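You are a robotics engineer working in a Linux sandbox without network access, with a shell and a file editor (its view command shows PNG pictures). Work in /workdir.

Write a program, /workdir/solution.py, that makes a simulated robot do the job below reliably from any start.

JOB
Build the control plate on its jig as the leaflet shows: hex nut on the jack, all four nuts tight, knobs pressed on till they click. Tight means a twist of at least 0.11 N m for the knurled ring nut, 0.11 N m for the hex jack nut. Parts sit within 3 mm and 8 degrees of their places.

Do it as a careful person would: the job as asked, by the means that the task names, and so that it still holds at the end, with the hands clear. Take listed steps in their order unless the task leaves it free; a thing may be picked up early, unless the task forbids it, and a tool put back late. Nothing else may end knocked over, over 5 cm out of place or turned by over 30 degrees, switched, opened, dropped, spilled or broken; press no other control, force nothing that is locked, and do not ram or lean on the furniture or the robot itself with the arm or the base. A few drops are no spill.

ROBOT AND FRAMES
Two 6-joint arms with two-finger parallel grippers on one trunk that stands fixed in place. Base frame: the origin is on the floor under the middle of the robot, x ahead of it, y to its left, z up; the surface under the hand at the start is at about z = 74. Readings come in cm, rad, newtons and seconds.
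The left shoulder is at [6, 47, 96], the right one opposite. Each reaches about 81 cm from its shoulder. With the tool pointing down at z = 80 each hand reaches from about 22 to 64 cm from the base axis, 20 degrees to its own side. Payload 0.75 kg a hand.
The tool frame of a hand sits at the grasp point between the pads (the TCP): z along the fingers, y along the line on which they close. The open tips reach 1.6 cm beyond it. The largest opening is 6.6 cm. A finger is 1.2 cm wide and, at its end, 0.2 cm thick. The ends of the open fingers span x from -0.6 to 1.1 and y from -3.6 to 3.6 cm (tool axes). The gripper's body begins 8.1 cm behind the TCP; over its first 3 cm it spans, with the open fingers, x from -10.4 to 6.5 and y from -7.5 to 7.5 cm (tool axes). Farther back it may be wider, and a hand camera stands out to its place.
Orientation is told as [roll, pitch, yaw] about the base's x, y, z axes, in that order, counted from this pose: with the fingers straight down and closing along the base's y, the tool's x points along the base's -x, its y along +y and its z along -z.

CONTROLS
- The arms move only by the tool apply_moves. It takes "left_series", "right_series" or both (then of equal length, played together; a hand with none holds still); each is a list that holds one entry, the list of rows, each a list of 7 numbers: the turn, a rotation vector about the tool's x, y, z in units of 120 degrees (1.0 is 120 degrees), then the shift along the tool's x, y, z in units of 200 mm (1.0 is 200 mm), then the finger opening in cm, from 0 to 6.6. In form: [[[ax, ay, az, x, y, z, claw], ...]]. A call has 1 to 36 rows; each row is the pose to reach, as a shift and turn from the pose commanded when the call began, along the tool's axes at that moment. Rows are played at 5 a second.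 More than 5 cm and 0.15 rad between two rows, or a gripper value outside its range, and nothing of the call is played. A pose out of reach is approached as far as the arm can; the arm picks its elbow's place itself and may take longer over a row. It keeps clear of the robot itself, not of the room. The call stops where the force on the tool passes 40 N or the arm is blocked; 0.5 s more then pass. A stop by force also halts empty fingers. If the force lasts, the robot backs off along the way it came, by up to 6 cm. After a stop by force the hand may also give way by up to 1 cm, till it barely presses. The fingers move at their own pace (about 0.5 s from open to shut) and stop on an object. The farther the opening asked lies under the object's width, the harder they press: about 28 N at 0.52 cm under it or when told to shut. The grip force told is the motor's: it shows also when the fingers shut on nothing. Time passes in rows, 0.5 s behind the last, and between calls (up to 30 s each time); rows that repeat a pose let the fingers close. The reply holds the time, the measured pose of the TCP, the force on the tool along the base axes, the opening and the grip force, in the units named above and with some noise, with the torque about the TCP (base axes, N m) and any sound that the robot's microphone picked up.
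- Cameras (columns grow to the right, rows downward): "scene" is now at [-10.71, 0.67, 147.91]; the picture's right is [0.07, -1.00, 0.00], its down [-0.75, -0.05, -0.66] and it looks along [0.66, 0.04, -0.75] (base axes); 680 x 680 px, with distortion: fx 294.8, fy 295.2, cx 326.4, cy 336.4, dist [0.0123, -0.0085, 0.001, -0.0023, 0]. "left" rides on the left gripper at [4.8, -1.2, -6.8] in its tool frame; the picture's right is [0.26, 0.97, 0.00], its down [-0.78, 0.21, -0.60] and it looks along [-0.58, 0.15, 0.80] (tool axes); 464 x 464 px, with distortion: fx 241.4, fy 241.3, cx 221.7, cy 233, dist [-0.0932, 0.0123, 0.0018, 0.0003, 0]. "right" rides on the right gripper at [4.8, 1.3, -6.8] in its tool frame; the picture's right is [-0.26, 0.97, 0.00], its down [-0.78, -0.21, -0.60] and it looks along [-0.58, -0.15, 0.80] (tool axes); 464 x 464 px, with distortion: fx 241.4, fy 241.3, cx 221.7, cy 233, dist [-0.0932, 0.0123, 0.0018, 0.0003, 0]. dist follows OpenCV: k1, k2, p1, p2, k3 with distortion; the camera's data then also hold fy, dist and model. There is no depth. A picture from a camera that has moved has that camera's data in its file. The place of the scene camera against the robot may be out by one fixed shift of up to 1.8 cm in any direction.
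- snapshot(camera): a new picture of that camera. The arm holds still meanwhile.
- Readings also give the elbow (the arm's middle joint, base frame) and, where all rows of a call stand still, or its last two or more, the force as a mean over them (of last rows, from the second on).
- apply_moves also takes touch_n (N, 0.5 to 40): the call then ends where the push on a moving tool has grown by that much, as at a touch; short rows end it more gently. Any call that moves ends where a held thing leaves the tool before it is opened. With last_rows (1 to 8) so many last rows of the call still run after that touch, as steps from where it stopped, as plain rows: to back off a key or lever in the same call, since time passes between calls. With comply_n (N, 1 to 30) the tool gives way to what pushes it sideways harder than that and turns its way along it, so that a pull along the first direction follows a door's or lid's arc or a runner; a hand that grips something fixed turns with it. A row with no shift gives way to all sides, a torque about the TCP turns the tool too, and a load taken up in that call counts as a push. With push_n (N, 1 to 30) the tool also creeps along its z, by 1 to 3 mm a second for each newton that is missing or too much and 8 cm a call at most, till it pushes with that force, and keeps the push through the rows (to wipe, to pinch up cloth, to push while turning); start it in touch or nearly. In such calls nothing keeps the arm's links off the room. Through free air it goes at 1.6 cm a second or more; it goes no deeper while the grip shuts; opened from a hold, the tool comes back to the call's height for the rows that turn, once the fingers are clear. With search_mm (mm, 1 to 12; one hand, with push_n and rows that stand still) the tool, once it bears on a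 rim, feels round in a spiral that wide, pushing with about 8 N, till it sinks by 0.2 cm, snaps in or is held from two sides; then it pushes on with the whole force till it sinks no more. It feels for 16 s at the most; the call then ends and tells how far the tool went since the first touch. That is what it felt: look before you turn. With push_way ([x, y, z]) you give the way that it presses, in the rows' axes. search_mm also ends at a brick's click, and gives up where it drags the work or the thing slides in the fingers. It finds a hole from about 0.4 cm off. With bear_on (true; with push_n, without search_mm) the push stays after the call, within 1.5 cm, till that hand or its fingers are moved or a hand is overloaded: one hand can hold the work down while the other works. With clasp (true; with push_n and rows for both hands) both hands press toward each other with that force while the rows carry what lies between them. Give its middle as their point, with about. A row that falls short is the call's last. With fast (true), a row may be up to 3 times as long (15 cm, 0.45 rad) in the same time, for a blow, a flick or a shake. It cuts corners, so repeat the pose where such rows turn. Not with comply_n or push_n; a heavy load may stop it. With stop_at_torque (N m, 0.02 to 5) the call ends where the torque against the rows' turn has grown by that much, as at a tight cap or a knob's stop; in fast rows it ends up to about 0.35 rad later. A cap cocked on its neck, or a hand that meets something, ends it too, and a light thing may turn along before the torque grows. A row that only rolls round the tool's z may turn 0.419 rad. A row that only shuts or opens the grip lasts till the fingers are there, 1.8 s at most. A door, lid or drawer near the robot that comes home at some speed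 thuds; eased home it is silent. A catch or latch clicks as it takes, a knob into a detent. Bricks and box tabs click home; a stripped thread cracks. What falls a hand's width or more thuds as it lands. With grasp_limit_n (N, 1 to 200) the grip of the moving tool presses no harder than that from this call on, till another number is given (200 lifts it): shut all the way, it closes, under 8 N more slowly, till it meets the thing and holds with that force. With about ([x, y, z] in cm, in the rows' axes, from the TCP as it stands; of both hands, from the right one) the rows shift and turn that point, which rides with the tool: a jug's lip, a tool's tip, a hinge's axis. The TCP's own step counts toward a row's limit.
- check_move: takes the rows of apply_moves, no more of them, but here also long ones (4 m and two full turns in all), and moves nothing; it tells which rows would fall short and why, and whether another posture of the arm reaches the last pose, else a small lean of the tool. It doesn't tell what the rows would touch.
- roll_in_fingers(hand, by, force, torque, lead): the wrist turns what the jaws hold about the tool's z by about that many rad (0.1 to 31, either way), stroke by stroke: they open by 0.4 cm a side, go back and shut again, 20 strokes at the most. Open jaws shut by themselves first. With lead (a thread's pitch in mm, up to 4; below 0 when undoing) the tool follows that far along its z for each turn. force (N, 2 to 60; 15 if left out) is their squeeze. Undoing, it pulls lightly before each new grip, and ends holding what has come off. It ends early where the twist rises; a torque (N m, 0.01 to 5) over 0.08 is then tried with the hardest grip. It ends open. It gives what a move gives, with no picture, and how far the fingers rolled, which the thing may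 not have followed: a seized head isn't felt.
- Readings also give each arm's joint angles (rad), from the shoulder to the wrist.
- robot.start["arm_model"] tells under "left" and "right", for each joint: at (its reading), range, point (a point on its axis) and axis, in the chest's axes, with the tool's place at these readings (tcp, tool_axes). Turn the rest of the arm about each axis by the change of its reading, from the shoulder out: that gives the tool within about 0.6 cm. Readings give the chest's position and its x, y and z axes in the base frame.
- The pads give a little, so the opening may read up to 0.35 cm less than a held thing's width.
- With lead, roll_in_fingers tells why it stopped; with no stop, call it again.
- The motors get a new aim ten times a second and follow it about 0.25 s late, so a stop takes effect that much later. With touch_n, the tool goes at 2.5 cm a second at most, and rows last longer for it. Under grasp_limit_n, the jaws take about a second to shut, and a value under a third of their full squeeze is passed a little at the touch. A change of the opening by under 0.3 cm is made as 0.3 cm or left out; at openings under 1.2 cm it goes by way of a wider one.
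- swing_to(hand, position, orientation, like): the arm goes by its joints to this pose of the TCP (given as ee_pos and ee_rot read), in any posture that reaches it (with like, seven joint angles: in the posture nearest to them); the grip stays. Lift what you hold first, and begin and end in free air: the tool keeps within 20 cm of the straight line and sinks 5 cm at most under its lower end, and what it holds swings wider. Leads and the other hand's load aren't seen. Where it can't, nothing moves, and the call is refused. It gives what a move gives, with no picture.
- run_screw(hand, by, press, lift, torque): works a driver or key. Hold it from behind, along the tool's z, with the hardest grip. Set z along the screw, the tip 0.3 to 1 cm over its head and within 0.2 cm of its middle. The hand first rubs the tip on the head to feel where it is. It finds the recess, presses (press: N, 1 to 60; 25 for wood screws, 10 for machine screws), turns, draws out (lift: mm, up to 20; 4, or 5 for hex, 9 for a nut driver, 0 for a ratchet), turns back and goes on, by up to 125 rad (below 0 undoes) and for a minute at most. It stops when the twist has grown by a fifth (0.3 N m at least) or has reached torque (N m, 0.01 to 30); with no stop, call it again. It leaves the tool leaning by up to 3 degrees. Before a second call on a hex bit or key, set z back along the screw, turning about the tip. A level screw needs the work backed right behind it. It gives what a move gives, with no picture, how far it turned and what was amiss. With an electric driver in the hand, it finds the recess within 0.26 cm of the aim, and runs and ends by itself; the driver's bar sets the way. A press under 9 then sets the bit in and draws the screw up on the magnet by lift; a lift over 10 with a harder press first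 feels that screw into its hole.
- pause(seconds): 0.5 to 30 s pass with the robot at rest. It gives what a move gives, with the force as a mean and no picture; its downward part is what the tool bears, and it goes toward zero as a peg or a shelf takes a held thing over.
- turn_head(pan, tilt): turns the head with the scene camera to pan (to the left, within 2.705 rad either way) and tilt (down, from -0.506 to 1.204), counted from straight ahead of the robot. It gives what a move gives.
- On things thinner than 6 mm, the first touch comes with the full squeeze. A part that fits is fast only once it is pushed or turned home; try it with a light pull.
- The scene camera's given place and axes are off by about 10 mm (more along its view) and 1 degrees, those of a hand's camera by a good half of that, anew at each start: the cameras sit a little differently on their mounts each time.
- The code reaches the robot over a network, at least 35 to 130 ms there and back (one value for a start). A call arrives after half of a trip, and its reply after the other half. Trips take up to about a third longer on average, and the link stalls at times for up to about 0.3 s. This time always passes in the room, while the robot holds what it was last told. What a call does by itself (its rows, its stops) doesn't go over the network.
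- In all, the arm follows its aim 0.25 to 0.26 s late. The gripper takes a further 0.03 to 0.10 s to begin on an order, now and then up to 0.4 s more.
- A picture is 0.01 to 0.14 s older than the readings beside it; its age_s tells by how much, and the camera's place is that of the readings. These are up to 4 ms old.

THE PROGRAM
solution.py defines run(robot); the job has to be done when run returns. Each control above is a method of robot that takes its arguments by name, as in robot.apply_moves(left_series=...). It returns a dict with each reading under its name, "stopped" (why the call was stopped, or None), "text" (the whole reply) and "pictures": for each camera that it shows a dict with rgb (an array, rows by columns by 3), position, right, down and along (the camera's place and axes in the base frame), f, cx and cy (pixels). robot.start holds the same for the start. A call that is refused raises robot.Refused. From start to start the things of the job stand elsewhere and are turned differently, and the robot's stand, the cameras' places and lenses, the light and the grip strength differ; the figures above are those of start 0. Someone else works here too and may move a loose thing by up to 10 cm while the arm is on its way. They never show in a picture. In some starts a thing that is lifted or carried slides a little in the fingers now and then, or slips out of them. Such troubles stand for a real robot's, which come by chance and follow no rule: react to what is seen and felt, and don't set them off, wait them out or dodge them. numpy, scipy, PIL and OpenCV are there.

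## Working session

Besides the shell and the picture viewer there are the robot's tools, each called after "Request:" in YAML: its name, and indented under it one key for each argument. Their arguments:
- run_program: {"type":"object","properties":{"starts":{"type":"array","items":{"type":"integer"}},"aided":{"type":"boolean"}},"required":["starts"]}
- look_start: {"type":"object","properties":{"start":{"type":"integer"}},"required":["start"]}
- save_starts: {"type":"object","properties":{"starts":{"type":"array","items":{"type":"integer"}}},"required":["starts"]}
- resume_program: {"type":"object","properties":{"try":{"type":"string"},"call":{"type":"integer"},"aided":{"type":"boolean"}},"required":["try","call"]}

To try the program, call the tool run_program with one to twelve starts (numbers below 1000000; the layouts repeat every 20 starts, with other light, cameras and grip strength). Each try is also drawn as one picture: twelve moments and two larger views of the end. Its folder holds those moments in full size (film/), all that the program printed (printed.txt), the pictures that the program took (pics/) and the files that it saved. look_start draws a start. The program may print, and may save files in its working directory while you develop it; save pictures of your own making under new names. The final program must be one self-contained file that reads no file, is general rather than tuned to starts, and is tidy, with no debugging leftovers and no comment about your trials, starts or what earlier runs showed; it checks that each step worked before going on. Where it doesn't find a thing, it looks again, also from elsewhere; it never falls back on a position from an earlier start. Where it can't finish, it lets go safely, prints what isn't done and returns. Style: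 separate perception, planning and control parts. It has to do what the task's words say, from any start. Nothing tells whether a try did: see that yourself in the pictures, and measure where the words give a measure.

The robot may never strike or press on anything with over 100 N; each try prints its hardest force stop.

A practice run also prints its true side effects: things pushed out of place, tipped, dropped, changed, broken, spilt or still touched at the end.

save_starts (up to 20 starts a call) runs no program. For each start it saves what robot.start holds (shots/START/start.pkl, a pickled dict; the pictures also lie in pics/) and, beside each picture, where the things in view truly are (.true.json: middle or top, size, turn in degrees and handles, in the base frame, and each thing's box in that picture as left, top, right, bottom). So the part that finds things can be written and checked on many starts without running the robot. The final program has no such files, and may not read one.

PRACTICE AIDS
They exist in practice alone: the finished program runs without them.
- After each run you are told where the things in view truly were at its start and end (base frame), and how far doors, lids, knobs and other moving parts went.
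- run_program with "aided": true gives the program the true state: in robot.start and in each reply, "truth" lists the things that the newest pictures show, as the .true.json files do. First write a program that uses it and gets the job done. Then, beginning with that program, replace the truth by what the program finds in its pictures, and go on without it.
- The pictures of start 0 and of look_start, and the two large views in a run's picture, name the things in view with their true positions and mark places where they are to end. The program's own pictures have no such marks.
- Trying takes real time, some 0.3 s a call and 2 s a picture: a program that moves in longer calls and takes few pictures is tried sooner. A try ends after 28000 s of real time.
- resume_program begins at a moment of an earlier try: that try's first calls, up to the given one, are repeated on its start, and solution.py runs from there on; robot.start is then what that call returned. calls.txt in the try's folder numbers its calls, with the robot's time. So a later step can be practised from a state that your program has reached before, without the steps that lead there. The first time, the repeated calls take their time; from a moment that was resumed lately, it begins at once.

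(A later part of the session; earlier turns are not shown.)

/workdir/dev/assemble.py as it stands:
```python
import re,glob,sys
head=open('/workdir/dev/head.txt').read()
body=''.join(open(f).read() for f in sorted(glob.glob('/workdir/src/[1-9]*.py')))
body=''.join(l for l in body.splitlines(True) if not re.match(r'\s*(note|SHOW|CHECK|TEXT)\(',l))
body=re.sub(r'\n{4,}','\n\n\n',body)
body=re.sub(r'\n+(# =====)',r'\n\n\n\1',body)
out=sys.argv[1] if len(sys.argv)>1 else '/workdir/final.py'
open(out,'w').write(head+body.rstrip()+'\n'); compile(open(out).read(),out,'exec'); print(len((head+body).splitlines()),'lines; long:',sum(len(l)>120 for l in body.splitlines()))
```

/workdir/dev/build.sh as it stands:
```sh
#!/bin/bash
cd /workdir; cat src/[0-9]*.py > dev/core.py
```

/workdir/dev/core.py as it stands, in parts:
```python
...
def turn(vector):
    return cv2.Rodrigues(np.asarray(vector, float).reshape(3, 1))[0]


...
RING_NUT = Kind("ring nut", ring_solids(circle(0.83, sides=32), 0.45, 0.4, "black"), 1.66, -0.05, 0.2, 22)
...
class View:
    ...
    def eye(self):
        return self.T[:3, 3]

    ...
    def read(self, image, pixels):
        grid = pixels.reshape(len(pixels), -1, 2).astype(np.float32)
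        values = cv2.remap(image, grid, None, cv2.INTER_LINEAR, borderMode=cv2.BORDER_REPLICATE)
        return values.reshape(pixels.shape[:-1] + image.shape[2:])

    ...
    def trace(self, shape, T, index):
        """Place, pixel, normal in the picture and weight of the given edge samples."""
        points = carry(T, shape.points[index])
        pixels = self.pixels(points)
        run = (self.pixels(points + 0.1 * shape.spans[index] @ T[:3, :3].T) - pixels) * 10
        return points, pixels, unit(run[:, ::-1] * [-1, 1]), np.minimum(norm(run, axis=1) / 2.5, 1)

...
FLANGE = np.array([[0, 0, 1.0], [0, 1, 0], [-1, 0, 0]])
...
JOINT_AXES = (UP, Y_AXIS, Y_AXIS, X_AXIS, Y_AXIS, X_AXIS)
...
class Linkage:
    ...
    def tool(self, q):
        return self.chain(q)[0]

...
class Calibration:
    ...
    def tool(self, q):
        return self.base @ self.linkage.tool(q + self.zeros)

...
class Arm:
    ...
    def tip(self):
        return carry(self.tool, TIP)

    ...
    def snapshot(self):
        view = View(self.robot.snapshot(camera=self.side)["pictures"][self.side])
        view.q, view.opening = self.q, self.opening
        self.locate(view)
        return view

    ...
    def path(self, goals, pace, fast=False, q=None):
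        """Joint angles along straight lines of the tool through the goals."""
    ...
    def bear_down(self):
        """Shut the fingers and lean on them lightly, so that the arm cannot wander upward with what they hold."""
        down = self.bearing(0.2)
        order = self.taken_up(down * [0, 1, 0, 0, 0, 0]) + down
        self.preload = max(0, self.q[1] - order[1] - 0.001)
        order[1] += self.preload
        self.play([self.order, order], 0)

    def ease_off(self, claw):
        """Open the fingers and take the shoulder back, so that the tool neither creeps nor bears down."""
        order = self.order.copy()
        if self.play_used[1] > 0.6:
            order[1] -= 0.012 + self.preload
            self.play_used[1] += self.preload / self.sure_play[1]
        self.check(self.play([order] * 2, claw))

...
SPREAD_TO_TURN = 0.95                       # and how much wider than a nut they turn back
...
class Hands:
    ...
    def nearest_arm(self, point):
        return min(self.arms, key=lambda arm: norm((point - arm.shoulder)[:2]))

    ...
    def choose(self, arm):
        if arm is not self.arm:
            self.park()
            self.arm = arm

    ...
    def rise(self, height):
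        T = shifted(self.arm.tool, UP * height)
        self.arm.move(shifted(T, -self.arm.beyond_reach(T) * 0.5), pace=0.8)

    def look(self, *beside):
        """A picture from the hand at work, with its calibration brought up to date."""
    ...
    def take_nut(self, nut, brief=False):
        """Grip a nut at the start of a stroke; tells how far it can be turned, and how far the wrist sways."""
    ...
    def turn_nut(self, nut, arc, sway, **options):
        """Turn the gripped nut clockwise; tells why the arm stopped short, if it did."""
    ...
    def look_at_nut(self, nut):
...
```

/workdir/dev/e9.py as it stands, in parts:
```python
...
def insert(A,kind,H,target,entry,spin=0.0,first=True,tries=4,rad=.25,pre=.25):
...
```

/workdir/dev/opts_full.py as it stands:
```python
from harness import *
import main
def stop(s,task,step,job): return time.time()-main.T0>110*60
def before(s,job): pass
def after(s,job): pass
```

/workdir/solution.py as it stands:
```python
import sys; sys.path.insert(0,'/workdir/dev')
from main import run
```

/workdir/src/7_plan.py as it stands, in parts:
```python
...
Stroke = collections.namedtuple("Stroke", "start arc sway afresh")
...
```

Request:
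resume_program:
  try: "054_start238"
  call: 1010
  aided: true

```text
start 238: the program ran to its end; ended at 1558 s after 95 calls; force stops 0; side effects: none; picture: runs/055_start238/film.png
truly, at the start (base frame, cm): control pot middle [30.8, -2.8, 75.6], turned -137.0 degrees; control pot middle [40.4, 17.2, 75.6], turned 124.0 degrees; control pot middle [38.4, -14.0, 75.6], turned -174.0 degrees; jack socket middle [51.0, 7.5, 75.5], turned -96.0 degrees; bare control plate middle [57.0, -5.0, 75.8], turned -90.0 degrees; brass washer middle [43.2, -22.3, 74.6], turned 100.0 degrees; brass washer middle [46.8, -20.9, 75.7], turned 90.0 degrees; brass washer middle [51.1, -21.0, 75.7], turned 91.0 degrees; brass washer middle [56.1, -22.3, 74.6], turned 88.0 degrees; knurled ring nut middle [42.4, -26.5, 75.8], turned 90.0 degrees; knurled ring nut middle [46.8, -26.5, 75.8], turned 90.0 degrees; knurled ring nut middle [51.2, -26.5, 75.8], turned 90.0 degrees; hex jack nut middle [55.6, -26.5, 75.8], turned 90.0 degrees; cream dome knob middle [53.7, 14.3, 74.9], turned -83.0 degrees; cream dome knob middle [44.7, 11.5, 74.9], turned 137.0 degrees; cream dome knob middle [34.6, 15.3, 74.9], turned -42.0 degrees
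truly, at the end (base frame, cm): control pot middle [44.3, 1.3, 77.4], turned -93.0 degrees; control pot middle [44.4, -7.1, 77.4], turned -90.0 degrees; control pot middle [44.3, -2.9, 77.4], turned -92.0 degrees; bare control plate middle [45.0, -5.0, 77.1], turned -90.0 degrees; brass washer middle [45.0, 1.3, 77.3], turned 40.0 degrees; brass washer middle [45.0, -2.9, 77.3], turned 161.0 degrees; knurled ring nut middle [45.0, 1.3, 77.6], turned 82.0 degrees; knurled ring nut middle [45.0, -7.1, 77.6], turned 83.0 degrees; knurled ring nut middle [45.0, -2.9, 77.6], turned 73.0 degrees; hex jack nut middle [45.0, -11.3, 77.6], turned -92.0 degrees; cream dome knob middle [53.7, 14.3, 74.9], turned -83.0 degrees; cream dome knob middle [44.7, 11.5, 74.9], turned 137.0 degrees; cream dome knob middle [34.6, 15.3, 74.9], turned -42.0 degrees; yellow lead middle [38.5, -42.5, 74.2]; control plate leaflet middle [73.4, -4.9, 87.3], turned -87.0 degrees; blue lead middle [38.5, -54.0, 74.2]
start [([45.0, 1.3, 77.6], 94.0), ([45.0, -7.1, 77.6], 82.0), ([45.0, -2.9, 77.6], 73.0)]
0 True 0.05 0.228 [0.2  0.26 0.03] -0.024 [([45.0, 1.3, 77.6], 94.0), ([45.0, -7.1, 77.6], 82.0), ([45.0, -2.9, 77.6], 73.0)]
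1 True 0.065 0.224 [0.12 0.21 0.01] -0.027 [([45.0, 1.3, 77.6], 93.0), ([45.0, -7.1, 77.6], 83.0), ([45.0, -2.9, 77.6], 73.0)]
2 True 0.058 0.226 [ 0.12  0.13 -0.02] -0.025 [([45.0, 1.3, 77.6], 93.0), ([45.0, -7.1, 77.6], 83.0), ([45.0, -2.9, 77.6], 73.0)]
3 True 0.089 0.223 [ 0.21  0.31 -0.02] -0.029 [([45.0, 1.3, 77.6], 96.0), ([45.0, -7.1, 77.6], 82.0), ([45.0, -2.9, 77.6], 73.0)]
4 True 0.353 0.215 [-0.02  0.09  0.05] -0.037 [([45.0, 1.3, 77.6], 89.0), ([45.0, -7.1, 77.6], 83.0), ([45.0, -2.9, 77.6], 73.0)]
5 True 0.047 0.226 [-0.03  0.08  0.04] -0.026 [([45.0, 1.3, 77.6], 82.0), ([45.0, -7.1, 77.6], 83.0), ([45.0, -2.9, 77.6], 73.0)]
```

```bash
cd /workdir; cat > /tmp/tw.py <<'E'
import sys,pickle,glob; sys.path.insert(0,'/workdir/dev')
import numpy as np
from core import *
def load(f):
    out=[]
    with open(f,'rb') as h:
        while True:
            try: out.append(pickle.load(h))
            except EOFError: return out
def toolR(q):
    R=np.eye(3)
    for a,x in zip(JOINT_AXES,q): R=R@turn(a*x)
    return R@FLANGE
for f in sys.argv[1:]:
    print(f)
    for r in load(f+'/trace.pkl'):
        if 'turn_nut' in r['who'] or r['who'][1]=='bear_down':
            R=toolR(r['q'])
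            print(r['n'],r['who'][1:3],r['side'][0],'lean',round(np.degrees(np.arccos(-R[2,2]))),'yz',round(R[2,1],2),'roll',round(r['q'][5],3),'lag',round((r['q']-r['order'])[5],3),'Mtool',np.round(R.T@r['moment'],2),'F',r['force'],'open',r['opening'],'tip',np.round(r['tip'],2),bool(r['stopped']))
E
python3 /tmp/tw.py runs/055_start238; grep -E "poised|regrip|nut " runs/055_start238/log.txt | cut -c1-150
```

```text
runs/055_start238
1023 ['bear_down', 'take_nut'] l lean 4 yz 0.02 roll -2.57 lag 0.005 Mtool [-0.14 -0.23  0.07] F [ 8.6 -9.  11.6] open 1.57 tip [0.02 6.16 3.59] False
1024 ['follow', 'turn_nut'] l lean 4 yz 0.01 roll -2.519 lag -0.649 Mtool [-0.11 -0.21  0.16] F [ 10.7 -11.7   3.7] open 1.57 tip [0.03 6.13 3.57] True
1025 ['bear_down', 'before'] l lean 4 yz 0.02 roll -2.525 lag -0.005 Mtool [-0.17 -0.17  0.08] F [ 1.3 -0.5  8.3] open 1.57 tip [0.01 6.13 3.54] False
1026 ['follow', 'turn_nut'] l lean 4 yz -0.0 roll -2.297 lag -0.024 Mtool [-0.01  0.14 -0.09] F [-9.9 10.6  8.2] open 1.55 tip [-0.01  6.1   3.5 ] False
1036 ['bear_down', 'take_nut'] l lean 5 yz 0.02 roll -2.58 lag -0.011 Mtool [-0.16 -0.15  0.  ] F [ 9.5 -9.6 13.3] open 1.55 tip [-0.03  6.23  3.62] False
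1037 ['follow', 'turn_nut'] l lean 5 yz 0.02 roll -2.516 lag -0.634 Mtool [-0.06 -0.11  0.17] F [ 6.3 -5.3  3.4] open 1.57 tip [-0.01  6.24  3.6 ] True
1038 ['bear_down', 'before'] l lean 5 yz 0.02 roll -2.528 lag -0.013 Mtool [-0.19 -0.16  0.1 ] F [ 1.2 -2.   9.4] open 1.57 tip [-0.02  6.22  3.59] False
1039 ['follow', 'turn_nut'] l lean 5 yz 0.0 roll -2.305 lag -0.027 Mtool [ 0.07  0.19 -0.1 ] F [-11.   11.5   6.2] open 1.55 tip [-0.    6.21  3.53] False
1056 ['bear_down', 'take_nut'] l lean 5 yz 0.02 roll -2.587 lag -0.018 Mtool [-0.14 -0.19 -0.02] F [ 0.1  0.3 12.3] open 1.55 tip [0.1  5.98 3.58] False
1057 ['follow', 'turn_nut'] l lean 5 yz 0.02 roll -2.528 lag -0.643 Mtool [-0.09 -0.2   0.15] F [ 11.2 -12.9   4.9] open 1.57 tip [0.11 5.92 3.56] True
1058 ['bear_down', 'before'] l lean 5 yz 0.02 roll -2.54 lag -0.012 Mtool [-0.1  -0.05  0.06] F [-5.7  6.5  8. ] open 1.57 tip [0.02 5.96 3.56] False
1059 ['follow', 'turn_nut'] l lean 5 yz 0.0 roll -2.314 lag -0.025 Mtool [-0.24 -0.08 -0.1 ] F [-1.4  1.8  8.3] open 1.57 tip [-0.04  5.96  3.5 ] False
1074 ['bear_down', 'take_nut'] l lean 4 yz 0.02 roll -2.592 lag -0.023 Mtool [-0.17 -0.18  0.03] F [ 2.1 -0.1 11. ] open 1.55 tip [0.06 6.07 3.61] False
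1075 ['follow', 'turn_nut'] l lean 4 yz 0.01 roll -2.503 lag -0.612 Mtool [-0.02 -0.15  0.22] F [ 6.7 -6.9  4.6] open 1.57 tip [0.04 6.12 3.57] True
1076 ['bear_down', 'before'] l lean 4 yz 0.01 roll -2.513 lag -0.01 Mtool [0.11 0.11 0.17] F [-11.1  13.2   7.9] open 1.57 tip [0.05 6.1  3.55] False
1077 ['follow', 'turn_nut'] l lean 4 yz -0.0 roll -2.29 lag -0.029 Mtool [-0.2  -0.06 -0.1 ] F [-6.3  7.4 10. ] open 1.55 tip [0.02 6.06 3.5 ] False
1082 ['bear_down', 'take_nut'] l lean 4 yz 0.02 roll -2.584 lag -0.015 Mtool [ 0.14  0.12 -0.02] F [-8.   9.8  8.1] open 1.57 tip [-0.01  6.15  3.59] False
1083 ['follow', 'turn_nut'] l lean 5 yz -0.01 roll -2.231 lag -0.346 Mtool [0.01 0.05 0.2 ] F [ 2.4 -2.8  3.1] open 1.57 tip [-0.04  5.97  3.49] True
1084 ['bear_down', 'before'] l lean 5 yz -0.01 roll -2.238 lag -0.007 Mtool [-0.14 -0.06  0.1 ] F [-5.8  6.2  8.4] open 1.55 tip [-0.06  5.97  3.48] False
1085 ['follow', 'turn_nut'] l lean 5 yz -0.03 roll -2.023 lag -0.037 Mtool [-0.27 -0.05 -0.26] F [-7.6  7.5  8.3] open 1.57 tip [-0.15  5.95  3.49] False
1099 ['bear_down', 'take_nut'] l lean 5 yz 0.03 roll -2.587 lag -0.018 Mtool [-0.12 -0.1  -0.  ] F [ 0.7 -0.4  9.8] open 1.55 tip [0.05 6.05 3.57] False
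1100 ['follow', 'turn_nut'] l lean 5 yz 0.02 roll -2.54 lag -0.653 Mtool [-0.1  -0.18  0.14] F [ 11.6 -13.    4.2] open 1.57 tip [0.05 6.02 3.52] True
1101 ['bear_down', 'before'] l lean 5 yz 0.02 roll -2.553 lag -0.013 Mtool [-0.13 -0.18  0.02] F [ 2.3 -3.3 10. ] open 1.55 tip [0.01 6.   3.51] False
1102 ['follow', 'turn_nut'] l lean 5 yz 0.0 roll -2.327 lag -0.026 Mtool [-0.2  -0.06 -0.23] F [ 3.1 -2.8  8.7] open 1.57 tip [-0.02  6.01  3.48] False
[1022] poised [3.566 3.614] 0.029
[1023] regrip -0.019 1.570 [0.02  6.162 3.593]
[1028] nut 39.670 0.737 [-0.024  6.224  3.408] 0.272 0.001
[1035] poised [3.624 3.668] 0.166
[1036] regrip -0.052 1.550 [-0.033  6.232  3.618]
[1041] nut 39.959 0.720 [-0.034  6.225  3.458] 0.376 0.001
[1049] poised [3.281 3.33 ] 0.038
[1055] poised [3.561 3.605] 0.110
[1056] regrip -0.030 1.550 [0.097 5.975 3.578]
[1061] nut 40.244 0.727 [-0.024  6.236  3.438] 0.478 -0.001
[1068] poised [3.473 3.516] 0.073
[1073] poised [3.579 3.631] 0.061
[1074] regrip -0.019 1.550 [0.064 6.071 3.606]
[1079] nut 40.555 0.711 [0.006 6.238 3.433] 0.579 -0.002
[1081] poised [3.581 3.63 ] 0.061
[1082] regrip -0.041 1.570 [-0.014  6.15   3.589]
[1087] nut 41.123 0.722 [-0.017  6.224  3.451] 0.386 -0.001
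[1094] poised [3.42  3.466] 0.098
[1098] poised [3.579 3.615] 0.033
[1099] regrip -0.049 1.550 [0.045 6.048 3.573]
[1104] nut 41.396 0.702 [-0.017  6.209  3.417] 0.415 0.001
```

```bash
cd /workdir; python3 /tmp/tw.py runs/054_start238 | awk '$1>830 && $1<1010' | grep -v bear_down | cut -c1-200; grep -n "def plan_stroke" -A48 src/7_plan.py
```

```text
836 ['follow', 'turn_nut'] r lean 4 yz -0.05 roll -1.858 lag -1.667 Mtool [0.22 0.06 0.06] F [-7.2 -6.6 -0.9] open 1.55 tip [0.21 1.96 3.51] True
845 ['follow', 'turn_nut'] r lean 4 yz -0.04 roll -2.013 lag -0.091 Mtool [0.19 0.1  0.15] F [-8.3 -7.9 -0.4] open 1.55 tip [0.13 2.03 3.61] True
847 ['follow', 'turn_nut'] r lean 4 yz -0.05 roll -1.797 lag -0.029 Mtool [ 0.18  0.02 -0.21] F [ -8.9 -13.    7.6] open 1.55 tip [0.11 2.   3.59] False
853 ['follow', 'turn_nut'] r lean 3 yz -0.02 roll -2.379 lag -0.45 Mtool [0.09 0.19 0.14] F [-6.7 -7.2 -0.9] open 1.55 tip [0.08 2.07 3.51] True
855 ['follow', 'turn_nut'] r lean 4 yz -0.03 roll -2.16 lag -0.028 Mtool [ 0.03  0.2  -0.25] F [-5.3 -4.5 10.1] open 1.57 tip [0.17 2.05 3.49] False
899 ['follow', 'turn_nut'] l lean 5 yz -0.07 roll -0.155 lag -0.016 Mtool [-0.04  0.06 -0.  ] F [-1.7  2.9  6.3] open 1.55 tip [-0.07  6.34  3.57] False
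900 ['follow', 'turn_nut'] l lean 5 yz 0.08 roll 2.281 lag -0.012 Mtool [ 0.13 -0.16 -0.02] F [ 7.6 -9.6  9.8] open 1.57 tip [0.12 6.32 3.49] False
901 ['follow', 'turn_nut'] l lean 5 yz 0.08 roll 2.626 lag -0.012 Mtool [-0.14  0.19 -0.05] F [-3.5  2.9  8.2] open 1.55 tip [0.1  6.25 3.44] False
909 ['follow', 'turn_nut'] l lean 5 yz -0.07 roll -0.157 lag -0.01 Mtool [-0.11  0.13  0.03] F [-8.9 11.3  6. ] open 1.55 tip [-0.11  6.32  3.61] False
910 ['follow', 'turn_nut'] l lean 5 yz 0.09 roll 2.276 lag -0.015 Mtool [-0.01 -0.03 -0.06] F [-3.7  4.7  6. ] open 1.55 tip [-0.04  6.29  3.57] False
911 ['follow', 'turn_nut'] l lean 5 yz 0.09 roll 2.631 lag -0.006 Mtool [ 0.11 -0.24 -0.08] F [ 5.5 -6.   8.3] open 1.55 tip [0.01 6.25 3.53] False
920 ['follow', 'turn_nut'] l lean 6 yz -0.08 roll -0.151 lag -0.008 Mtool [ 0.    0.2  -0.05] F [-5.3  5.7  7.9] open 1.55 tip [-0.07  6.27  3.51] False
921 ['follow', 'turn_nut'] l lean 5 yz 0.09 roll 2.278 lag -0.014 Mtool [-0.08  0.09 -0.05] F [-9.4 10.8  7.4] open 1.55 tip [0.02 6.22 3.47] False
922 ['follow', 'turn_nut'] l lean 5 yz 0.09 roll 2.628 lag -0.01 Mtool [-0.05  0.02 -0.07] F [ 0.8 -1.2  9.5] open 1.55 tip [0.07 6.21 3.44] False
930 ['follow', 'turn_nut'] l lean 6 yz -0.07 roll -0.163 lag -0.014 Mtool [-0.01 -0.13  0.01] F [-5.2  6.4  7.6] open 1.55 tip [-0.17  6.33  3.51] False
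931 ['follow', 'turn_nut'] l lean 5 yz 0.09 roll 2.271 lag -0.014 Mtool [-0.03  0.06 -0.05] F [-5.5  5.7  5.6] open 1.55 tip [0.07 6.25 3.46] False
932 ['follow', 'turn_nut'] l lean 5 yz 0.08 roll 2.625 lag -0.006 Mtool [-0.01  0.16 -0.04] F [-4.8  6.2  5.9] open 1.55 tip [0.08 6.16 3.48] False
952 ['follow', 'turn_nut'] l lean 5 yz -0.07 roll -0.144 lag -0.005 Mtool [-0.03 -0.21 -0.03] F [-6.7  7.4  5.5] open 1.55 tip [-0.22  6.42  3.53] False
953 ['follow', 'turn_nut'] l lean 5 yz 0.08 roll 2.285 lag -0.007 Mtool [ 0.18 -0.11 -0.02] F [ 10.2 -12.3  11.4] open 1.55 tip [0.24 6.26 3.48] False
954 ['follow', 'turn_nut'] l lean 5 yz 0.08 roll 2.635 lag -0.003 Mtool [-0.08  0.27  0.02] F [-7.5  7.9  3.6] open 1.55 tip [0.17 6.24 3.49] False
961 ['follow', 'turn_nut'] l lean 6 yz -0.07 roll -0.151 lag -0.006 Mtool [-0.01 -0.16  0.03] F [-9.3 10.8  7.5] open 1.55 tip [-0.07  6.29  3.64] False
962 ['follow', 'turn_nut'] l lean 5 yz 0.09 roll 2.28 lag -0.01 Mtool [-0.05  0.11 -0.02] F [0.3 0.2 7.6] open 1.55 tip [0.02 6.26 3.52] False
963 ['follow', 'turn_nut'] l lean 5 yz 0.09 roll 2.627 lag -0.009 Mtool [-0.01 -0.13 -0.05] F [ 5.7 -6.2  8.8] open 1.55 tip [0.01 6.24 3.51] False
975 ['follow', 'turn_nut'] l lean 6 yz -0.08 roll -0.15 lag -0.015 Mtool [-0.06  0.24 -0.03] F [-2.2  2.7  8.6] open 1.55 tip [-0.09  6.34  3.52] False
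976 ['follow', 'turn_nut'] l lean 6 yz 0.09 roll 2.293 lag -0.005 Mtool [-0.09  0.11 -0.06] F [ 3.6 -5.6 10. ] open 1.55 tip [0.06 6.28 3.41] False
977 ['follow', 'turn_nut'] l lean 5 yz 0.09 roll 2.631 lag -0.012 Mtool [-0.07 -0.1  -0.03] F [ 1.4 -2.9  7.6] open 1.55 tip [0.02 6.27 3.43] False
985 ['follow', 'turn_nut'] l lean 5 yz -0.08 roll -0.768 lag -0.621 Mtool [-0.18  0.17  0.14] F [ 6.2 -5.5  1.4] open 1.55 tip [-0.57  6.29  3.54] True
991 ['follow', 'turn_nut'] l lean 4 yz -0.0 roll -2.362 lag -0.475 Mtool [-0.1  -0.21  0.19] F [ 10.4 -12.4   5.4] open 1.55 tip [-0.05  6.09  3.6 ] True
993 ['follow', 'turn_nut'] l lean 4 yz -0.02 roll -2.154 lag -0.033 Mtool [-0.28 -0.11 -0.26] F [-0.1 -0.8 11.8] open 1.55 tip [-0.04  6.03  3.57] False
1005 ['follow', 'turn_nut'] l lean 5 yz -0.03 roll -2.076 lag -0.185 Mtool [-0.21 -0.18  0.11] F [  9.9 -11.7   5.7] open 1.57 tip [-0.07  5.92  3.59] True
1007 ['follow', 'turn_nut'] l lean 5 yz -0.04 roll -1.856 lag -0.026 Mtool [-0.2   0.   -0.13] F [-7.5  7.6 10.2] open 1.57 tip [-0.19  5.87  3.54] False
291:def plan_stroke(arm, nut, height, brief):
292-    """The grip from which a nut is turned furthest clockwise, by how much, and how far the wrist sways.
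293-
294-    For a brief stroke the wrist does not sway."""
295-    out = nut.middle - arm.shoulder
296-    heading, length = np.arctan2(out[1], out[0]), arm.linkage.hand + TIP_Z
297-    place = upright(nut.middle * [1, 1, 0], heading)
298-    least, fair, easy = (norm(arm.beyond_reach(place @ hold(height, np.pi / 2, 0), bend))
299-                         for bend in (LEAST_BEND, 0.55, 0.68))
300-    leaning = least > length * PAD_TILT
301-    short = fair if leaning else min(easy, length * PAD_TILT)       # how far the wrist stays short of the nut
302-    if short > 9:
303-        raise Trouble(f"the {nut.kind.name} is out of reach")
304-    sway = SWAY * (leaning and not brief)
305-    yaw = half = np.arctan2(sway, short) + np.arcsin(length * PAD_TILT / np.hypot(sway, short)) if leaning else 2.6
306-    if nut.kind is HEX_NUT:
307-        ahead = 0.5 if leaning and brief else 0.1
308-        yaw -= (heading + half - yaw_of(nut.T) + ahead) % HEX_NUT.period - ahead
309-    if leaning:
310-        wrist = turn(-UP * yaw) @ [-short, -np.clip(short * np.tan(min(yaw, 1.5)), -sway, sway), 0] / length
311-        start = place @ hold(0, yaw, np.arcsin(wrist[0]), -np.arcsin(wrist[1]))
312-    else:
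313-        start = place @ pose(R=turn(-Y_AXIS * short / length)) @ hold(0, yaw, 0) @ pose(X_AXIS * 0.15)
314-    start = shifted(start, UP * (height - finger_ends(start, nut.kind.grip_width).mean()))
315-    return Stroke(start, yaw + half, sway, leaning and brief)
316-
317-
318-def plan_order(arms):
319-    """All steps in the leaflet's order; nuts within easy reach come first, as they steady the work for the rest."""
320-    def stretch(step):
321-        tool = step.pose(step.rest) @ hold(0, 0, 0)
322-        return min(norm(arm.beyond_reach(tool)) for arm in arms) * (step.kind in NUTS)
323-
324-    return [step for stage in STAGES for step in sorted(stage, key=stretch)]
```

```bash
cd /workdir; cat > /tmp/tw2.py <<'E'
import sys,pickle,glob,re; sys.path.insert(0,'/workdir/dev')
import numpy as np
from core import *
def load(f):
    out=[]
    with open(f,'rb') as h:
        while True:
            try: out.append(pickle.load(h))
            except EOFError: return out
def toolR(q):
    R=np.eye(3)
    for a,x in zip(JOINT_AXES,q): R=R@turn(a*x)
    return R@FLANGE
for f in sorted(glob.glob(sys.argv[1])):
    tasks=[(int(m.group(1)),m.group(2),m.group(3),m.group(4)) for m in re.finditer(r'\[(\d+)\] TASK (\w+) (ring nut|hex nut|\w+) (-?[\d.]+)',open(f+'/log.txt').read())]
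    tr=load(f+'/trace.pkl')
    for (n,t,k,y),nx in zip(tasks,tasks[1:]+[(1e9,)]):
        if t!='fasten' or 'nut' not in k: continue
        free=[];held=[];lean=0
        for r in tr:
            if n<r['n']<=nx[0] and 'turn_nut' in r['who']:
                R=toolR(r['q']); tz=-(R.T@r['moment'])[2]
                lean=round(np.degrees(np.arccos(-R[2,2])))
                if r['stopped']: last='s'; continue
                if 'i' in dir() and 0: pass
                (held if prev_bear==r['n']-1 and prev_stop==r['n']-2 else free).append(round(float(tz),2))
            if r['who'][1]=='bear_down': prev_bear=r['n']
            if r['stopped']: pass
            if 'prev_stop' not in dir(): prev_stop=-9
            if r['stopped']: prev_stop=r['n']
        print(f[5:],k,y,'lean',lean,'fric',round(np.median(free),2) if free else None,'held',held)
E
sed -i "s/if r\['stopped'\]: last='s'; continue/if r['stopped']: prev_stop=r['n']; continue/" /tmp/tw2.py; python3 /tmp/tw2.py 'runs/05[24]_start*' | grep ring; python3 /tmp/tw2.py 'runs/05[24]_start*' | grep hex
```

```text
052_start212 ring nut 2.100 lean 2 fric 0.05 held []
052_start212 ring nut 2.100 lean 2 fric None held [0.1, 0.19]
052_start212 ring nut -2.100 lean 3 fric 0.04 held [0.21, 0.2]
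052_start212 ring nut 6.300 lean 3 fric 0.04 held [0.2, 0.18]
052_start213 ring nut 2.100 lean 3 fric 0.03 held [0.24, 0.19]
052_start213 ring nut -2.100 lean 3 fric 0.03 held [0.24, 0.14]
052_start213 ring nut 6.300 lean 3 fric 0.05 held [0.13, 0.15]
052_start214 ring nut 2.100 lean 4 fric 0.04 held [0.15, 0.21]
052_start214 ring nut -2.100 lean 3 fric 0.05 held [0.24, 0.23]
052_start214 ring nut 6.300 lean 4 fric 0.06 held [0.24, 0.21]
052_start215 ring nut 2.100 lean 1 fric 0.04 held [0.17, 0.05]
052_start215 ring nut -2.100 lean 1 fric 0.03 held [0.13, 0.15]
052_start215 ring nut 6.300 lean 1 fric 0.02 held [0.12, 0.14]
052_start216 ring nut 2.100 lean 1 fric 0.04 held [0.2, 0.08]
052_start216 ring nut -2.100 lean 0 fric 0.04 held [0.26, 0.18]
052_start216 ring nut 6.300 lean 1 fric 0.06 held [0.19, 0.11]
052_start217 ring nut 2.100 lean 2 fric 0.05 held [0.19, 0.24]
052_start217 ring nut 6.300 lean 2 fric 0.06 held [0.27, 0.14]
052_start217 ring nut -2.100 lean 4 fric 0.06 held [0.09, 0.24]
052_start218 ring nut -2.100 lean 2 fric 0.03 held [0.19, 0.19]
052_start218 ring nut 2.100 lean 4 fric 0.04 held [0.09, 0.19]
052_start218 ring nut 6.300 lean 5 fric 0.02 held [0.2, 0.13]
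052_start219 ring nut 2.100 lean 3 fric 0.03 held [0.23, 0.3]
052_start219 ring nut -2.100 lean 1 fric 0.04 held [0.26, 0.17]
052_start219 ring nut 6.300 lean 3 fric 0.03 held [0.13, 0.25]
052_start222 ring nut -2.100 lean 4 fric 0.05 held [0.21, 0.19]
052_start222 ring nut 2.100 lean 14 fric 0.04 held []
052_start222 ring nut 2.100 lean 10 fric 0.06 held [0.13, 0.17]
052_start222 ring nut 6.300 lean 13 fric 0.02 held [0.1, 0.14]
052_start224 ring nut 2.100 lean 4 fric 0.03 held [0.14, 0.16]
052_start224 ring nut -2.100 lean 1 fric 0.06 held [0.05, 0.14]
052_start224 ring nut 6.300 lean 11 fric 0.03 held []
052_start224 ring nut 6.300 lean 9 fric None held [0.12, 0.05]
052_start226 ring nut 2.100 lean 2 fric 0.04 held [0.28]
052_start226 ring nut 2.100 lean 2 fric None held [0.28, 0.19]
052_start226 ring nut -2.100 lean 2 fric 0.05 held [0.28, 0.18]
052_start226 ring nut 6.300 lean 1 fric 0.03 held [0.19, 0.17]
052_start229 ring nut 2.100 lean 3 fric 0.03 held [0.27, 0.15]
052_start229 ring nut -2.100 lean 6 fric 0.06 held [0.19, 0.23]
052_start229 ring nut 6.300 lean 2 fric 0.05 held [0.24, 0.18]
054_start230 ring nut 2.100 lean 2 fric 0.02 held [0.08, 0.19]
054_start230 ring nut -2.100 lean 2 fric 0.04 held [0.15, 0.13]
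054_start230 ring nut 6.300 lean 1 fric 0.03 held [0.11, 0.1]
054_start231 ring nut 2.100 lean 3 fric 0.06 held [0.24, 0.24]
054_start231 ring nut -2.100 lean 4 fric 0.06 held [0.19, 0.21]
054_start231 ring nut 6.300 lean 3 fric 0.04 held [0.25, 0.21]
054_start232 ring nut 2.100 lean 2 fric 0.04 held [0.21, 0.1]
054_start232 ring nut -2.100 lean 2 fric 0.02 held [0.22, 0.11]
054_start232 ring nut 6.300 lean 3 fric 0.04 held [0.21, 0.2]
054_start233 ring nut 2.100 lean 3 fric 0.04 held [0.06, 0.25]
054_start233 ring nut -2.100 lean 2 fric 0.03 held [0.14, 0.15]
054_start233 ring nut 6.300 lean 3 fric 0.02 held [0.28, 0.21]
054_start234 ring nut 2.100 lean 4 fric 0.04 held [0.26, 0.19]
054_start234 ring nut -2.100 lean 3 fric 0.04 held [0.2, 0.21]
054_start234 ring nut 6.300 lean 3 fric 0.04 held [0.23, 0.23]
054_start235 ring nut 2.100 lean 2 fric 0.04 held [0.09, 0.04]
054_start235 ring nut -2.100 lean 0 fric 0.03 held [0.05, 0.11]
054_start235 ring nut 6.300 lean 0 fric 0.04 held [0.16, 0.21]
054_start236 ring nut 2.100 lean 1 fric 0.05 held [0.23, 0.23]
054_start236 ring nut -2.100 lean 1 fric 0.04 held [0.2, 0.26]
054_start236 ring nut 6.300 lean 0 fric 0.05 held [0.24, 0.18]
054_start237 ring nut 2.100 lean 2 fric 0.03 held [0.3, 0.26]
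054_start237 ring nut 6.300 lean 2 fric 0.06 held [0.29, 0.09]
054_start237 ring nut -2.100 lean 4 fric 0.03 held [0.21, 0.18]
054_start238 ring nut -2.100 lean 2 fric 0.02 held [0.14, 0.22]
054_start238 ring nut 2.100 lean 4 fric 0.04 held [0.21, 0.25]
054_start238 ring nut 6.300 lean 5 fric 0.03 held [0.26, 0.13]
054_start239 ring nut 2.100 lean 4 fric 0.03 held [0.09, 0.19]
054_start239 ring nut -2.100 lean 0 fric 0.05 held [0.16, 0.14]
054_start239 ring nut 6.300 lean 3 fric 0.02 held [0.09, 0.24]
054_start240 ring nut 2.100 lean 3 fric 0.05 held [0.22, 0.19]
054_start240 ring nut -2.100 lean 2 fric 0.06 held [0.24, 0.16]
054_start240 ring nut 6.300 lean 2 fric 0.06 held [0.17, 0.23]
054_start241 ring nut -2.100 lean 1 fric 0.04 held [0.15, 0.22]
054_start241 ring nut 2.100 lean 2 fric 0.04 held [0.23, 0.25]
054_start241 ring nut 6.300 lean 3 fric 0.04 held [0.12, 0.19]
052_start212 hex nut -6.300 lean 2 fric 0.02 held [0.3, 0.29]
052_start213 hex nut -6.300 lean 2 fric 0.02 held [0.38, 0.33]
052_start214 hex nut -6.300 lean 3 fric 0.06 held [0.25, 0.29]
052_start215 hex nut -6.300 lean 1 fric 0.04 held [0.3, 0.33]
052_start216 hex nut -6.300 lean 1 fric 0.04 held [0.23, 0.33]
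052_start217 hex nut -6.300 lean 6 fric 0.04 held [0.23, 0.26]
052_start218 hex nut -6.300 lean 2 fric 0.03 held [0.38, 0.35]
052_start219 hex nut -6.300 lean 0 fric 0.02 held [0.31, 0.33]
052_start222 hex nut -6.300 lean 2 fric 0.04 held [0.38, 0.27]
052_start224 hex nut -6.300 lean 2 fric 0.04 held [0.32, 0.27]
052_start226 hex nut -6.300 lean 2 fric 0.04 held [0.26, 0.29]
052_start229 hex nut -6.300 lean 4 fric 0.04 held [0.21, 0.36]
054_start230 hex nut -6.300 lean 4 fric 0.04 held [0.28, 0.23]
054_start231 hex nut -6.300 lean 4 fric 0.06 held [0.36, 0.52]
054_start232 hex nut -6.300 lean 3 fric 0.03 held [0.34, 0.34]
054_start233 hex nut -6.300 lean 2 fric 0.02 held [0.31, 0.3]
054_start234 hex nut -6.300 lean 3 fric 0.04 held [0.29, 0.31]
054_start235 hex nut -6.300 lean 1 fric 0.03 held [0.28, 0.31]
054_start236 hex nut -6.300 lean 1 fric 0.04 held [0.24, 0.26]
054_start237 hex nut -6.300 lean 6 fric 0.05 held [0.32, 0.35]
054_start238 hex nut -6.300 lean 2 fric 0.02 held [0.39, 0.39]
054_start239 hex nut -6.300 lean 0 fric 0.04 held [0.42, 0.33]
054_start240 hex nut -6.300 lean 2 fric 0.04 held [0.24, 0.29]
054_start241 hex nut -6.300 lean 1 fric 0.05 held [0.4, 0.36]
```

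```bash
cd /workdir; cat > dev/opts.py <<'E'
from harness import *
import main
def stop(s,task,step,job): return True
def yaw(job):
    job.robot.snapshot(camera=job.hands.arm.side)
    t=job.robot.truth
    if isinstance(t,dict): t=t['things']
    r=sorted([(x['centre'][1],x['yaw']) for x in t or [] if 'ring nut' in x['name']])
    return r[-1] if r else None
def before(s,job):
    h=job.hands
    for step,nut in list(job.bench.built.items())[::-1]:
        if step.kind is RING_NUT and step.y>6:
            h.choose(h.nearest_arm(nut.middle)); arm=h.arm; h.look(); print('start',yaw(job))
            def tw(): return round(float(-(arm.moment@arm.linkage.tool(arm.q)[:3,2])),2)
            w=nut.kind.grip_width+SPREAD_TO_TURN
            h.take_nut(nut,brief=True); arm.ease_off(w)
            h.turn_nut(nut,1.9,0); arm.bear_down(); print('gripped',arm.opening,arm.tip)
            for a in [-0.12]*14+[0.12]*26:
                h.turn_nut(nut,a,0); print(a,round(arm.q[5],3),tw(),round((arm.q-arm.order)[5],3),arm.opening,round(arm.tip[2],2),yaw(job))
            arm.ease_off(w); h.look_at_nut(nut); print('end',yaw(job))
            h.rise(2.6)
def after(s,job): pass
E
```

```text
(no output)
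```

Request:
resume_program:
  try: "054_start238"
  call: 1010
  aided: true

```text
start 238: the program ran to its end; ended at 1517 s after 102 calls; force stops 0; side effects: none; picture: runs/056_start238/film.png
truly, at the start (base frame, cm): control pot middle [30.8, -2.8, 75.6], turned -137.0 degrees; control pot middle [40.4, 17.2, 75.6], turned 124.0 degrees; control pot middle [38.4, -14.0, 75.6], turned -174.0 degrees; jack socket middle [51.0, 7.5, 75.5], turned -96.0 degrees; bare control plate middle [57.0, -5.0, 75.8], turned -90.0 degrees; brass washer middle [43.2, -22.3, 74.6], turned 100.0 degrees; brass washer middle [46.8, -20.9, 75.7], turned 90.0 degrees; brass washer middle [51.1, -21.0, 75.7], turned 91.0 degrees; brass washer middle [56.1, -22.3, 74.6], turned 88.0 degrees; knurled ring nut middle [42.4, -26.5, 75.8], turned 90.0 degrees; knurled ring nut middle [46.8, -26.5, 75.8], turned 90.0 degrees; knurled ring nut middle [51.2, -26.5, 75.8], turned 90.0 degrees; hex jack nut middle [55.6, -26.5, 75.8], turned 90.0 degrees; cream dome knob middle [53.7, 14.3, 74.9], turned -83.0 degrees; cream dome knob middle [44.7, 11.5, 74.9], turned 137.0 degrees; cream dome knob middle [34.6, 15.3, 74.9], turned -42.0 degrees
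truly, at the end (base frame, cm): control pot middle [44.3, 1.3, 77.4], turned -93.0 degrees; control pot middle [44.4, -7.1, 77.4], turned -89.0 degrees; control pot middle [44.4, -2.9, 77.4], turned -92.0 degrees; jack socket middle [45.0, -11.3, 76.3], turned -91.0 degrees; bare control plate middle [45.0, -5.0, 77.1], turned -90.0 degrees; brass washer middle [45.1, -7.1, 77.3], turned 115.0 degrees; brass washer middle [45.0, 1.3, 77.3], turned 41.0 degrees; brass washer middle [45.0, -2.9, 77.3], turned 161.0 degrees; brass washer middle [45.0, -11.3, 77.3], turned 90.0 degrees; knurled ring nut middle [45.0, 1.3, 77.6], turned 95.0 degrees; knurled ring nut middle [45.0, -7.1, 77.6], turned 83.0 degrees; knurled ring nut middle [45.0, -2.9, 77.6], turned 74.0 degrees; hex jack nut middle [45.0, -11.3, 77.6], turned -91.0 degrees; cream dome knob middle [53.7, 14.3, 74.9], turned -83.0 degrees; cream dome knob middle [44.7, 11.5, 74.9], turned 137.0 degrees; cream dome knob middle [34.6, 15.3, 74.9], turned -42.0 degrees
start (1.3, 94.0)
gripped 0.99 [2.49690164e-03 6.49171226e+00 3.88858503e+00]
-0.12 -0.782 -0.18 0.017 1.01 3.89 (1.3, 94.0)
-0.12 -0.885 -0.18 0.019 1.01 3.92 (1.3, 95.0)
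-0.12 -0.989 -0.21 0.017 1.03 3.92 (1.3, 95.0)
-0.12 -1.103 -0.01 0.008 0.46 4.01 (1.3, 96.0)
-0.12 -1.221 -0.0 0.004 0.44 4.0 (1.3, 96.0)
-0.12 -1.341 -0.04 0.001 0.48 3.98 (1.3, 96.0)
-0.12 -1.458 -0.05 0.004 0.46 3.98 (1.3, 96.0)
-0.12 -1.572 -0.02 0.008 0.44 3.98 (1.3, 96.0)
-0.12 -1.691 -0.05 0.002 0.44 3.97 (1.3, 96.0)
-0.12 -1.806 -0.06 0.006 0.46 3.97 (1.3, 96.0)
-0.12 -1.921 -0.05 0.007 0.44 3.96 (1.3, 96.0)
-0.12 -2.033 -0.07 0.01 0.44 3.96 (1.3, 96.0)
-0.12 -2.147 -0.04 0.007 0.46 3.94 (1.3, 97.0)
-0.12 -2.261 -0.07 0.006 0.46 3.93 (1.3, 97.0)
0.12 -2.146 0.03 -0.006 0.48 3.92 (1.3, 97.0)
0.12 -2.029 0.07 -0.005 0.46 3.96 (1.3, 96.0)
0.12 -1.915 0.07 -0.008 0.44 3.98 (1.3, 96.0)
0.12 -1.796 0.03 -0.003 0.48 3.95 (1.3, 96.0)
0.12 -1.681 0.1 -0.007 0.46 3.94 (1.3, 96.0)
0.12 -1.565 0.04 -0.006 0.46 3.96 (1.3, 96.0)
0.12 -1.452 0.03 -0.01 0.48 3.97 (1.3, 96.0)
0.12 -1.339 0.1 -0.009 0.48 3.95 (1.3, 96.0)
0.12 -1.22 0.07 -0.004 0.46 3.93 (1.3, 96.0)
0.12 -1.106 0.04 -0.009 0.46 3.97 (1.3, 96.0)
0.12 -0.99 0.05 -0.006 0.48 3.97 (1.3, 96.0)
0.12 -0.871 0.11 -0.004 0.46 3.98 (1.3, 96.0)
0.12 -0.751 0.03 -0.003 0.46 3.96 (1.3, 96.0)
0.12 -0.634 0.05 -0.006 0.48 3.96 (1.3, 96.0)
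0.12 -0.52 0.05 -0.008 0.48 3.95 (1.3, 96.0)
0.12 -0.404 0.04 -0.007 0.46 3.93 (1.3, 96.0)
0.12 -0.283 -0.0 -0.002 0.46 3.92 (1.3, 96.0)
0.12 -0.166 0.06 -0.006 0.46 3.91 (1.3, 96.0)
0.12 -0.052 0.05 -0.008 0.44 3.91 (1.3, 96.0)
0.12 0.064 -0.01 -0.007 0.44 3.9 (1.3, 95.0)
0.12 0.177 0.03 -0.01 0.46 3.91 (1.3, 95.0)
0.12 0.292 0.07 -0.007 0.44 3.92 (1.3, 95.0)
0.12 0.407 0.06 -0.008 0.44 3.93 (1.3, 95.0)
0.12 0.523 0.08 -0.006 0.46 3.93 (1.3, 95.0)
0.12 0.639 0.03 -0.008 0.46 3.94 (1.3, 95.0)
0.12 0.755 0.08 -0.006 0.44 3.95 (1.3, 95.0)
end (1.3, 95.0)
```

```bash
cd /workdir; python3 - <<'E'
s=open('dev/opts.py').read()
s=s.replace("""            h.take_nut(nut,brief=True); arm.ease_off(w)
            h.turn_nut(nut,1.9,0); arm.bear_down(); print""","""            import inspect as I
            src=I.getsource(core.plan_stroke).replace('else 2.6','else 0.6'); exec(src,core.__dict__)
            core_plan=core.plan_stroke; core.plan_stroke=lambda *a: core_plan(*a)._replace(**{core.Stroke._fields[-1]:True})
            h.take_nut(nut,brief=True); print""")
open('dev/opts.py','w').write(s)
E
grep -n "Stroke" src/7_plan.py; cat dev/opts.py
```

```text
288:Stroke = collections.namedtuple("Stroke", "start arc sway afresh")
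315:    return Stroke(start, yaw + half, sway, leaning and brief)
from harness import *
import main
def stop(s,task,step,job): return True
def yaw(job):
    job.robot.snapshot(camera=job.hands.arm.side)
    t=job.robot.truth
    if isinstance(t,dict): t=t['things']
    r=sorted([(x['centre'][1],x['yaw']) for x in t or [] if 'ring nut' in x['name']])
    return r[-1] if r else None
def before(s,job):
    h=job.hands
    for step,nut in list(job.bench.built.items())[::-1]:
        if step.kind is RING_NUT and step.y>6:
            h.choose(h.nearest_arm(nut.middle)); arm=h.arm; h.look(); print('start',yaw(job))
            def tw(): return round(float(-(arm.moment@arm.linkage.tool(arm.q)[:3,2])),2)
            w=nut.kind.grip_width+SPREAD_TO_TURN
            import inspect as I
            src=I.getsource(core.plan_stroke).replace('else 2.6','else 0.6'); exec(src,core.__dict__)
            core_plan=core.plan_stroke; core.plan_stroke=lambda *a: core_plan(*a)._replace(**{core.Stroke._fields[-1]:True})
            h.take_nut(nut,brief=True); print('gripped',arm.opening,arm.tip)
            for a in [-0.12]*14+[0.12]*26:
                h.turn_nut(nut,a,0); print(a,round(arm.q[5],3),tw(),round((arm.q-arm.order)[5],3),arm.opening,round(arm.tip[2],2),yaw(job))
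            arm.ease_off(w); h.look_at_nut(nut); print('end',yaw(job))
            h.rise(2.6)
def after(s,job): pass
```

Request:
resume_program:
  try: "054_start238"
  call: 1010
  aided: true

```text
start 238: the program ran to its end; ended at 1498 s after 93 calls; force stops 0; side effects: none; picture: runs/057_start238/film.png
truly, at the start (base frame, cm): control pot middle [30.8, -2.8, 75.6], turned -137.0 degrees; control pot middle [40.4, 17.2, 75.6], turned 124.0 degrees; control pot middle [38.4, -14.0, 75.6], turned -174.0 degrees; jack socket middle [51.0, 7.5, 75.5], turned -96.0 degrees; bare control plate middle [57.0, -5.0, 75.8], turned -90.0 degrees; brass washer middle [43.2, -22.3, 74.6], turned 100.0 degrees; brass washer middle [46.8, -20.9, 75.7], turned 90.0 degrees; brass washer middle [51.1, -21.0, 75.7], turned 91.0 degrees; brass washer middle [56.1, -22.3, 74.6], turned 88.0 degrees; knurled ring nut middle [42.4, -26.5, 75.8], turned 90.0 degrees; knurled ring nut middle [46.8, -26.5, 75.8], turned 90.0 degrees; knurled ring nut middle [51.2, -26.5, 75.8], turned 90.0 degrees; hex jack nut middle [55.6, -26.5, 75.8], turned 90.0 degrees; cream dome knob middle [53.7, 14.3, 74.9], turned -83.0 degrees; cream dome knob middle [44.7, 11.5, 74.9], turned 137.0 degrees; cream dome knob middle [34.6, 15.3, 74.9], turned -42.0 degrees
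truly, at the end (base frame, cm): control pot middle [44.4, 1.3, 77.4], turned -93.0 degrees; control pot middle [44.4, -7.1, 77.4], turned -90.0 degrees; control pot middle [44.4, -2.9, 77.4], turned -92.0 degrees; jack socket middle [45.0, -11.3, 76.3], turned -92.0 degrees; bare control plate middle [45.0, -5.1, 77.1], turned -90.0 degrees; brass washer middle [45.1, -7.2, 77.3], turned 115.0 degrees; brass washer middle [45.0, 1.3, 77.3], turned 38.0 degrees; brass washer middle [45.0, -2.9, 77.3], turned 161.0 degrees; brass washer middle [45.0, -11.3, 77.3], turned 89.0 degrees; knurled ring nut middle [45.0, 1.3, 77.6], turned 82.0 degrees; knurled ring nut middle [45.0, -7.1, 77.6], turned 82.0 degrees; knurled ring nut middle [45.0, -2.9, 77.6], turned 73.0 degrees; hex jack nut middle [45.0, -11.3, 77.6], turned -92.0 degrees; cream dome knob middle [53.7, 14.3, 74.9], turned -83.0 degrees; cream dome knob middle [44.7, 11.5, 74.9], turned 137.0 degrees; cream dome knob middle [34.6, 15.3, 74.9], turned -42.0 degrees
start (1.3, 94.0)
gripped 1.55 [-0.29441407  6.32349357  3.63806034]
-0.12 -0.671 -0.15 0.017 1.55 3.63 (1.3, 95.0)
-0.12 -0.779 -0.14 0.013 1.55 3.62 (1.3, 100.0)
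-0.12 -0.882 -0.16 0.018 1.55 3.62 (1.3, 106.0)
-0.12 -0.992 -0.13 0.01 1.55 3.63 (1.3, 112.0)
-0.12 -1.099 -0.11 0.013 1.55 3.62 (1.3, 119.0)
-0.12 -1.214 -0.11 0.006 1.55 3.64 (1.3, 125.0)
-0.12 -1.329 -0.08 0.006 1.55 3.62 (1.3, 132.0)
-0.12 -1.446 -0.09 0.003 1.55 3.63 (1.3, 138.0)
-0.12 -1.562 -0.04 0.004 1.55 3.63 (1.3, 145.0)
-0.12 -1.673 -0.06 0.01 1.55 3.63 (1.3, 152.0)
-0.12 -1.79 -0.06 0.004 1.55 3.63 (1.3, 158.0)
-0.12 -1.902 -0.05 0.008 1.55 3.64 (1.3, 165.0)
-0.12 -2.017 -0.03 0.006 1.55 3.63 (1.3, 171.0)
-0.12 -2.134 -0.03 0.003 1.55 3.65 (1.3, 178.0)
0.12 -2.023 0.03 -0.009 1.55 3.65 (1.3, 172.0)
0.12 -1.906 0.04 -0.004 1.55 3.64 (1.3, 165.0)
0.12 -1.79 0.05 -0.004 1.55 3.64 (1.3, 158.0)
0.12 -1.675 0.0 -0.007 1.55 3.65 (1.3, 152.0)
0.12 -1.566 0.04 -0.012 1.55 3.62 (1.3, 145.0)
0.12 -1.445 0.03 -0.0 1.55 3.62 (1.3, 139.0)
0.12 -1.334 0.05 -0.01 1.55 3.62 (1.3, 132.0)
0.12 -1.218 0.08 -0.005 1.55 3.6 (1.3, 126.0)
0.12 -1.103 0.09 -0.007 1.55 3.59 (1.3, 120.0)
0.12 -0.995 0.1 -0.013 1.55 3.6 (1.3, 113.0)
0.12 -0.884 0.16 -0.01 1.55 3.6 (1.3, 107.0)
0.12 -0.774 0.14 -0.012 1.55 3.6 (1.3, 102.0)
0.12 -0.671 0.2 -0.018 1.55 3.59 (1.3, 97.0)
0.12 -0.564 0.22 -0.015 1.55 3.59 (1.3, 93.0)
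0.12 -0.461 0.21 -0.018 1.55 3.58 (1.3, 88.0)
0.12 -0.357 0.21 -0.016 1.55 3.55 (1.3, 87.0)
0.12 -0.254 0.16 -0.019 1.57 3.54 (1.3, 87.0)
0.12 -0.139 0.1 -0.007 1.55 3.52 (1.3, 87.0)
0.12 -0.032 0.15 -0.014 1.55 3.53 (1.3, 86.0)
0.12 0.071 0.23 -0.018 1.55 3.52 (1.3, 86.0)
0.12 0.173 0.26 -0.02 1.55 3.51 (1.3, 84.0)
0.12 0.277 0.15 -0.017 1.57 3.51 (1.3, 84.0)
0.12 0.387 0.16 -0.011 1.57 3.5 (1.3, 84.0)
0.12 0.499 0.08 -0.009 1.55 3.49 (1.3, 84.0)
0.12 0.602 0.21 -0.019 1.53 3.46 (1.3, 84.0)
0.12 0.702 0.22 -0.021 1.55 3.43 (1.3, 82.0)
end (1.3, 82.0)
```

```bash
cd /workdir; cp dev/opts_full.py dev/opts.py; bash dev/build.sh; python3 dev/assemble.py; python3 dev/lint.py final.py; cp final.py solution.py; wc -l solution.py; grep -n -E "note\(|SHOW|CHECK\(|TEXT\(|open\(|truth|pickle|import " solution.py; python3 -c "import solution; print(solution.run)"; mkdir -p old/src058 && cp src/*.py final.py old/src058/; diff old/src051/final.py final.py 2>/dev/null
```

```text
2522 lines; long: 0
2522 solution.py
8:import collections
9:import functools
10:import itertools
12:import cv2
13:import numpy as np
14:from scipy.spatial import ConvexHull
15:from scipy.spatial.transform import Rotation
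<function run at 0x7fc5c059bce0>
```

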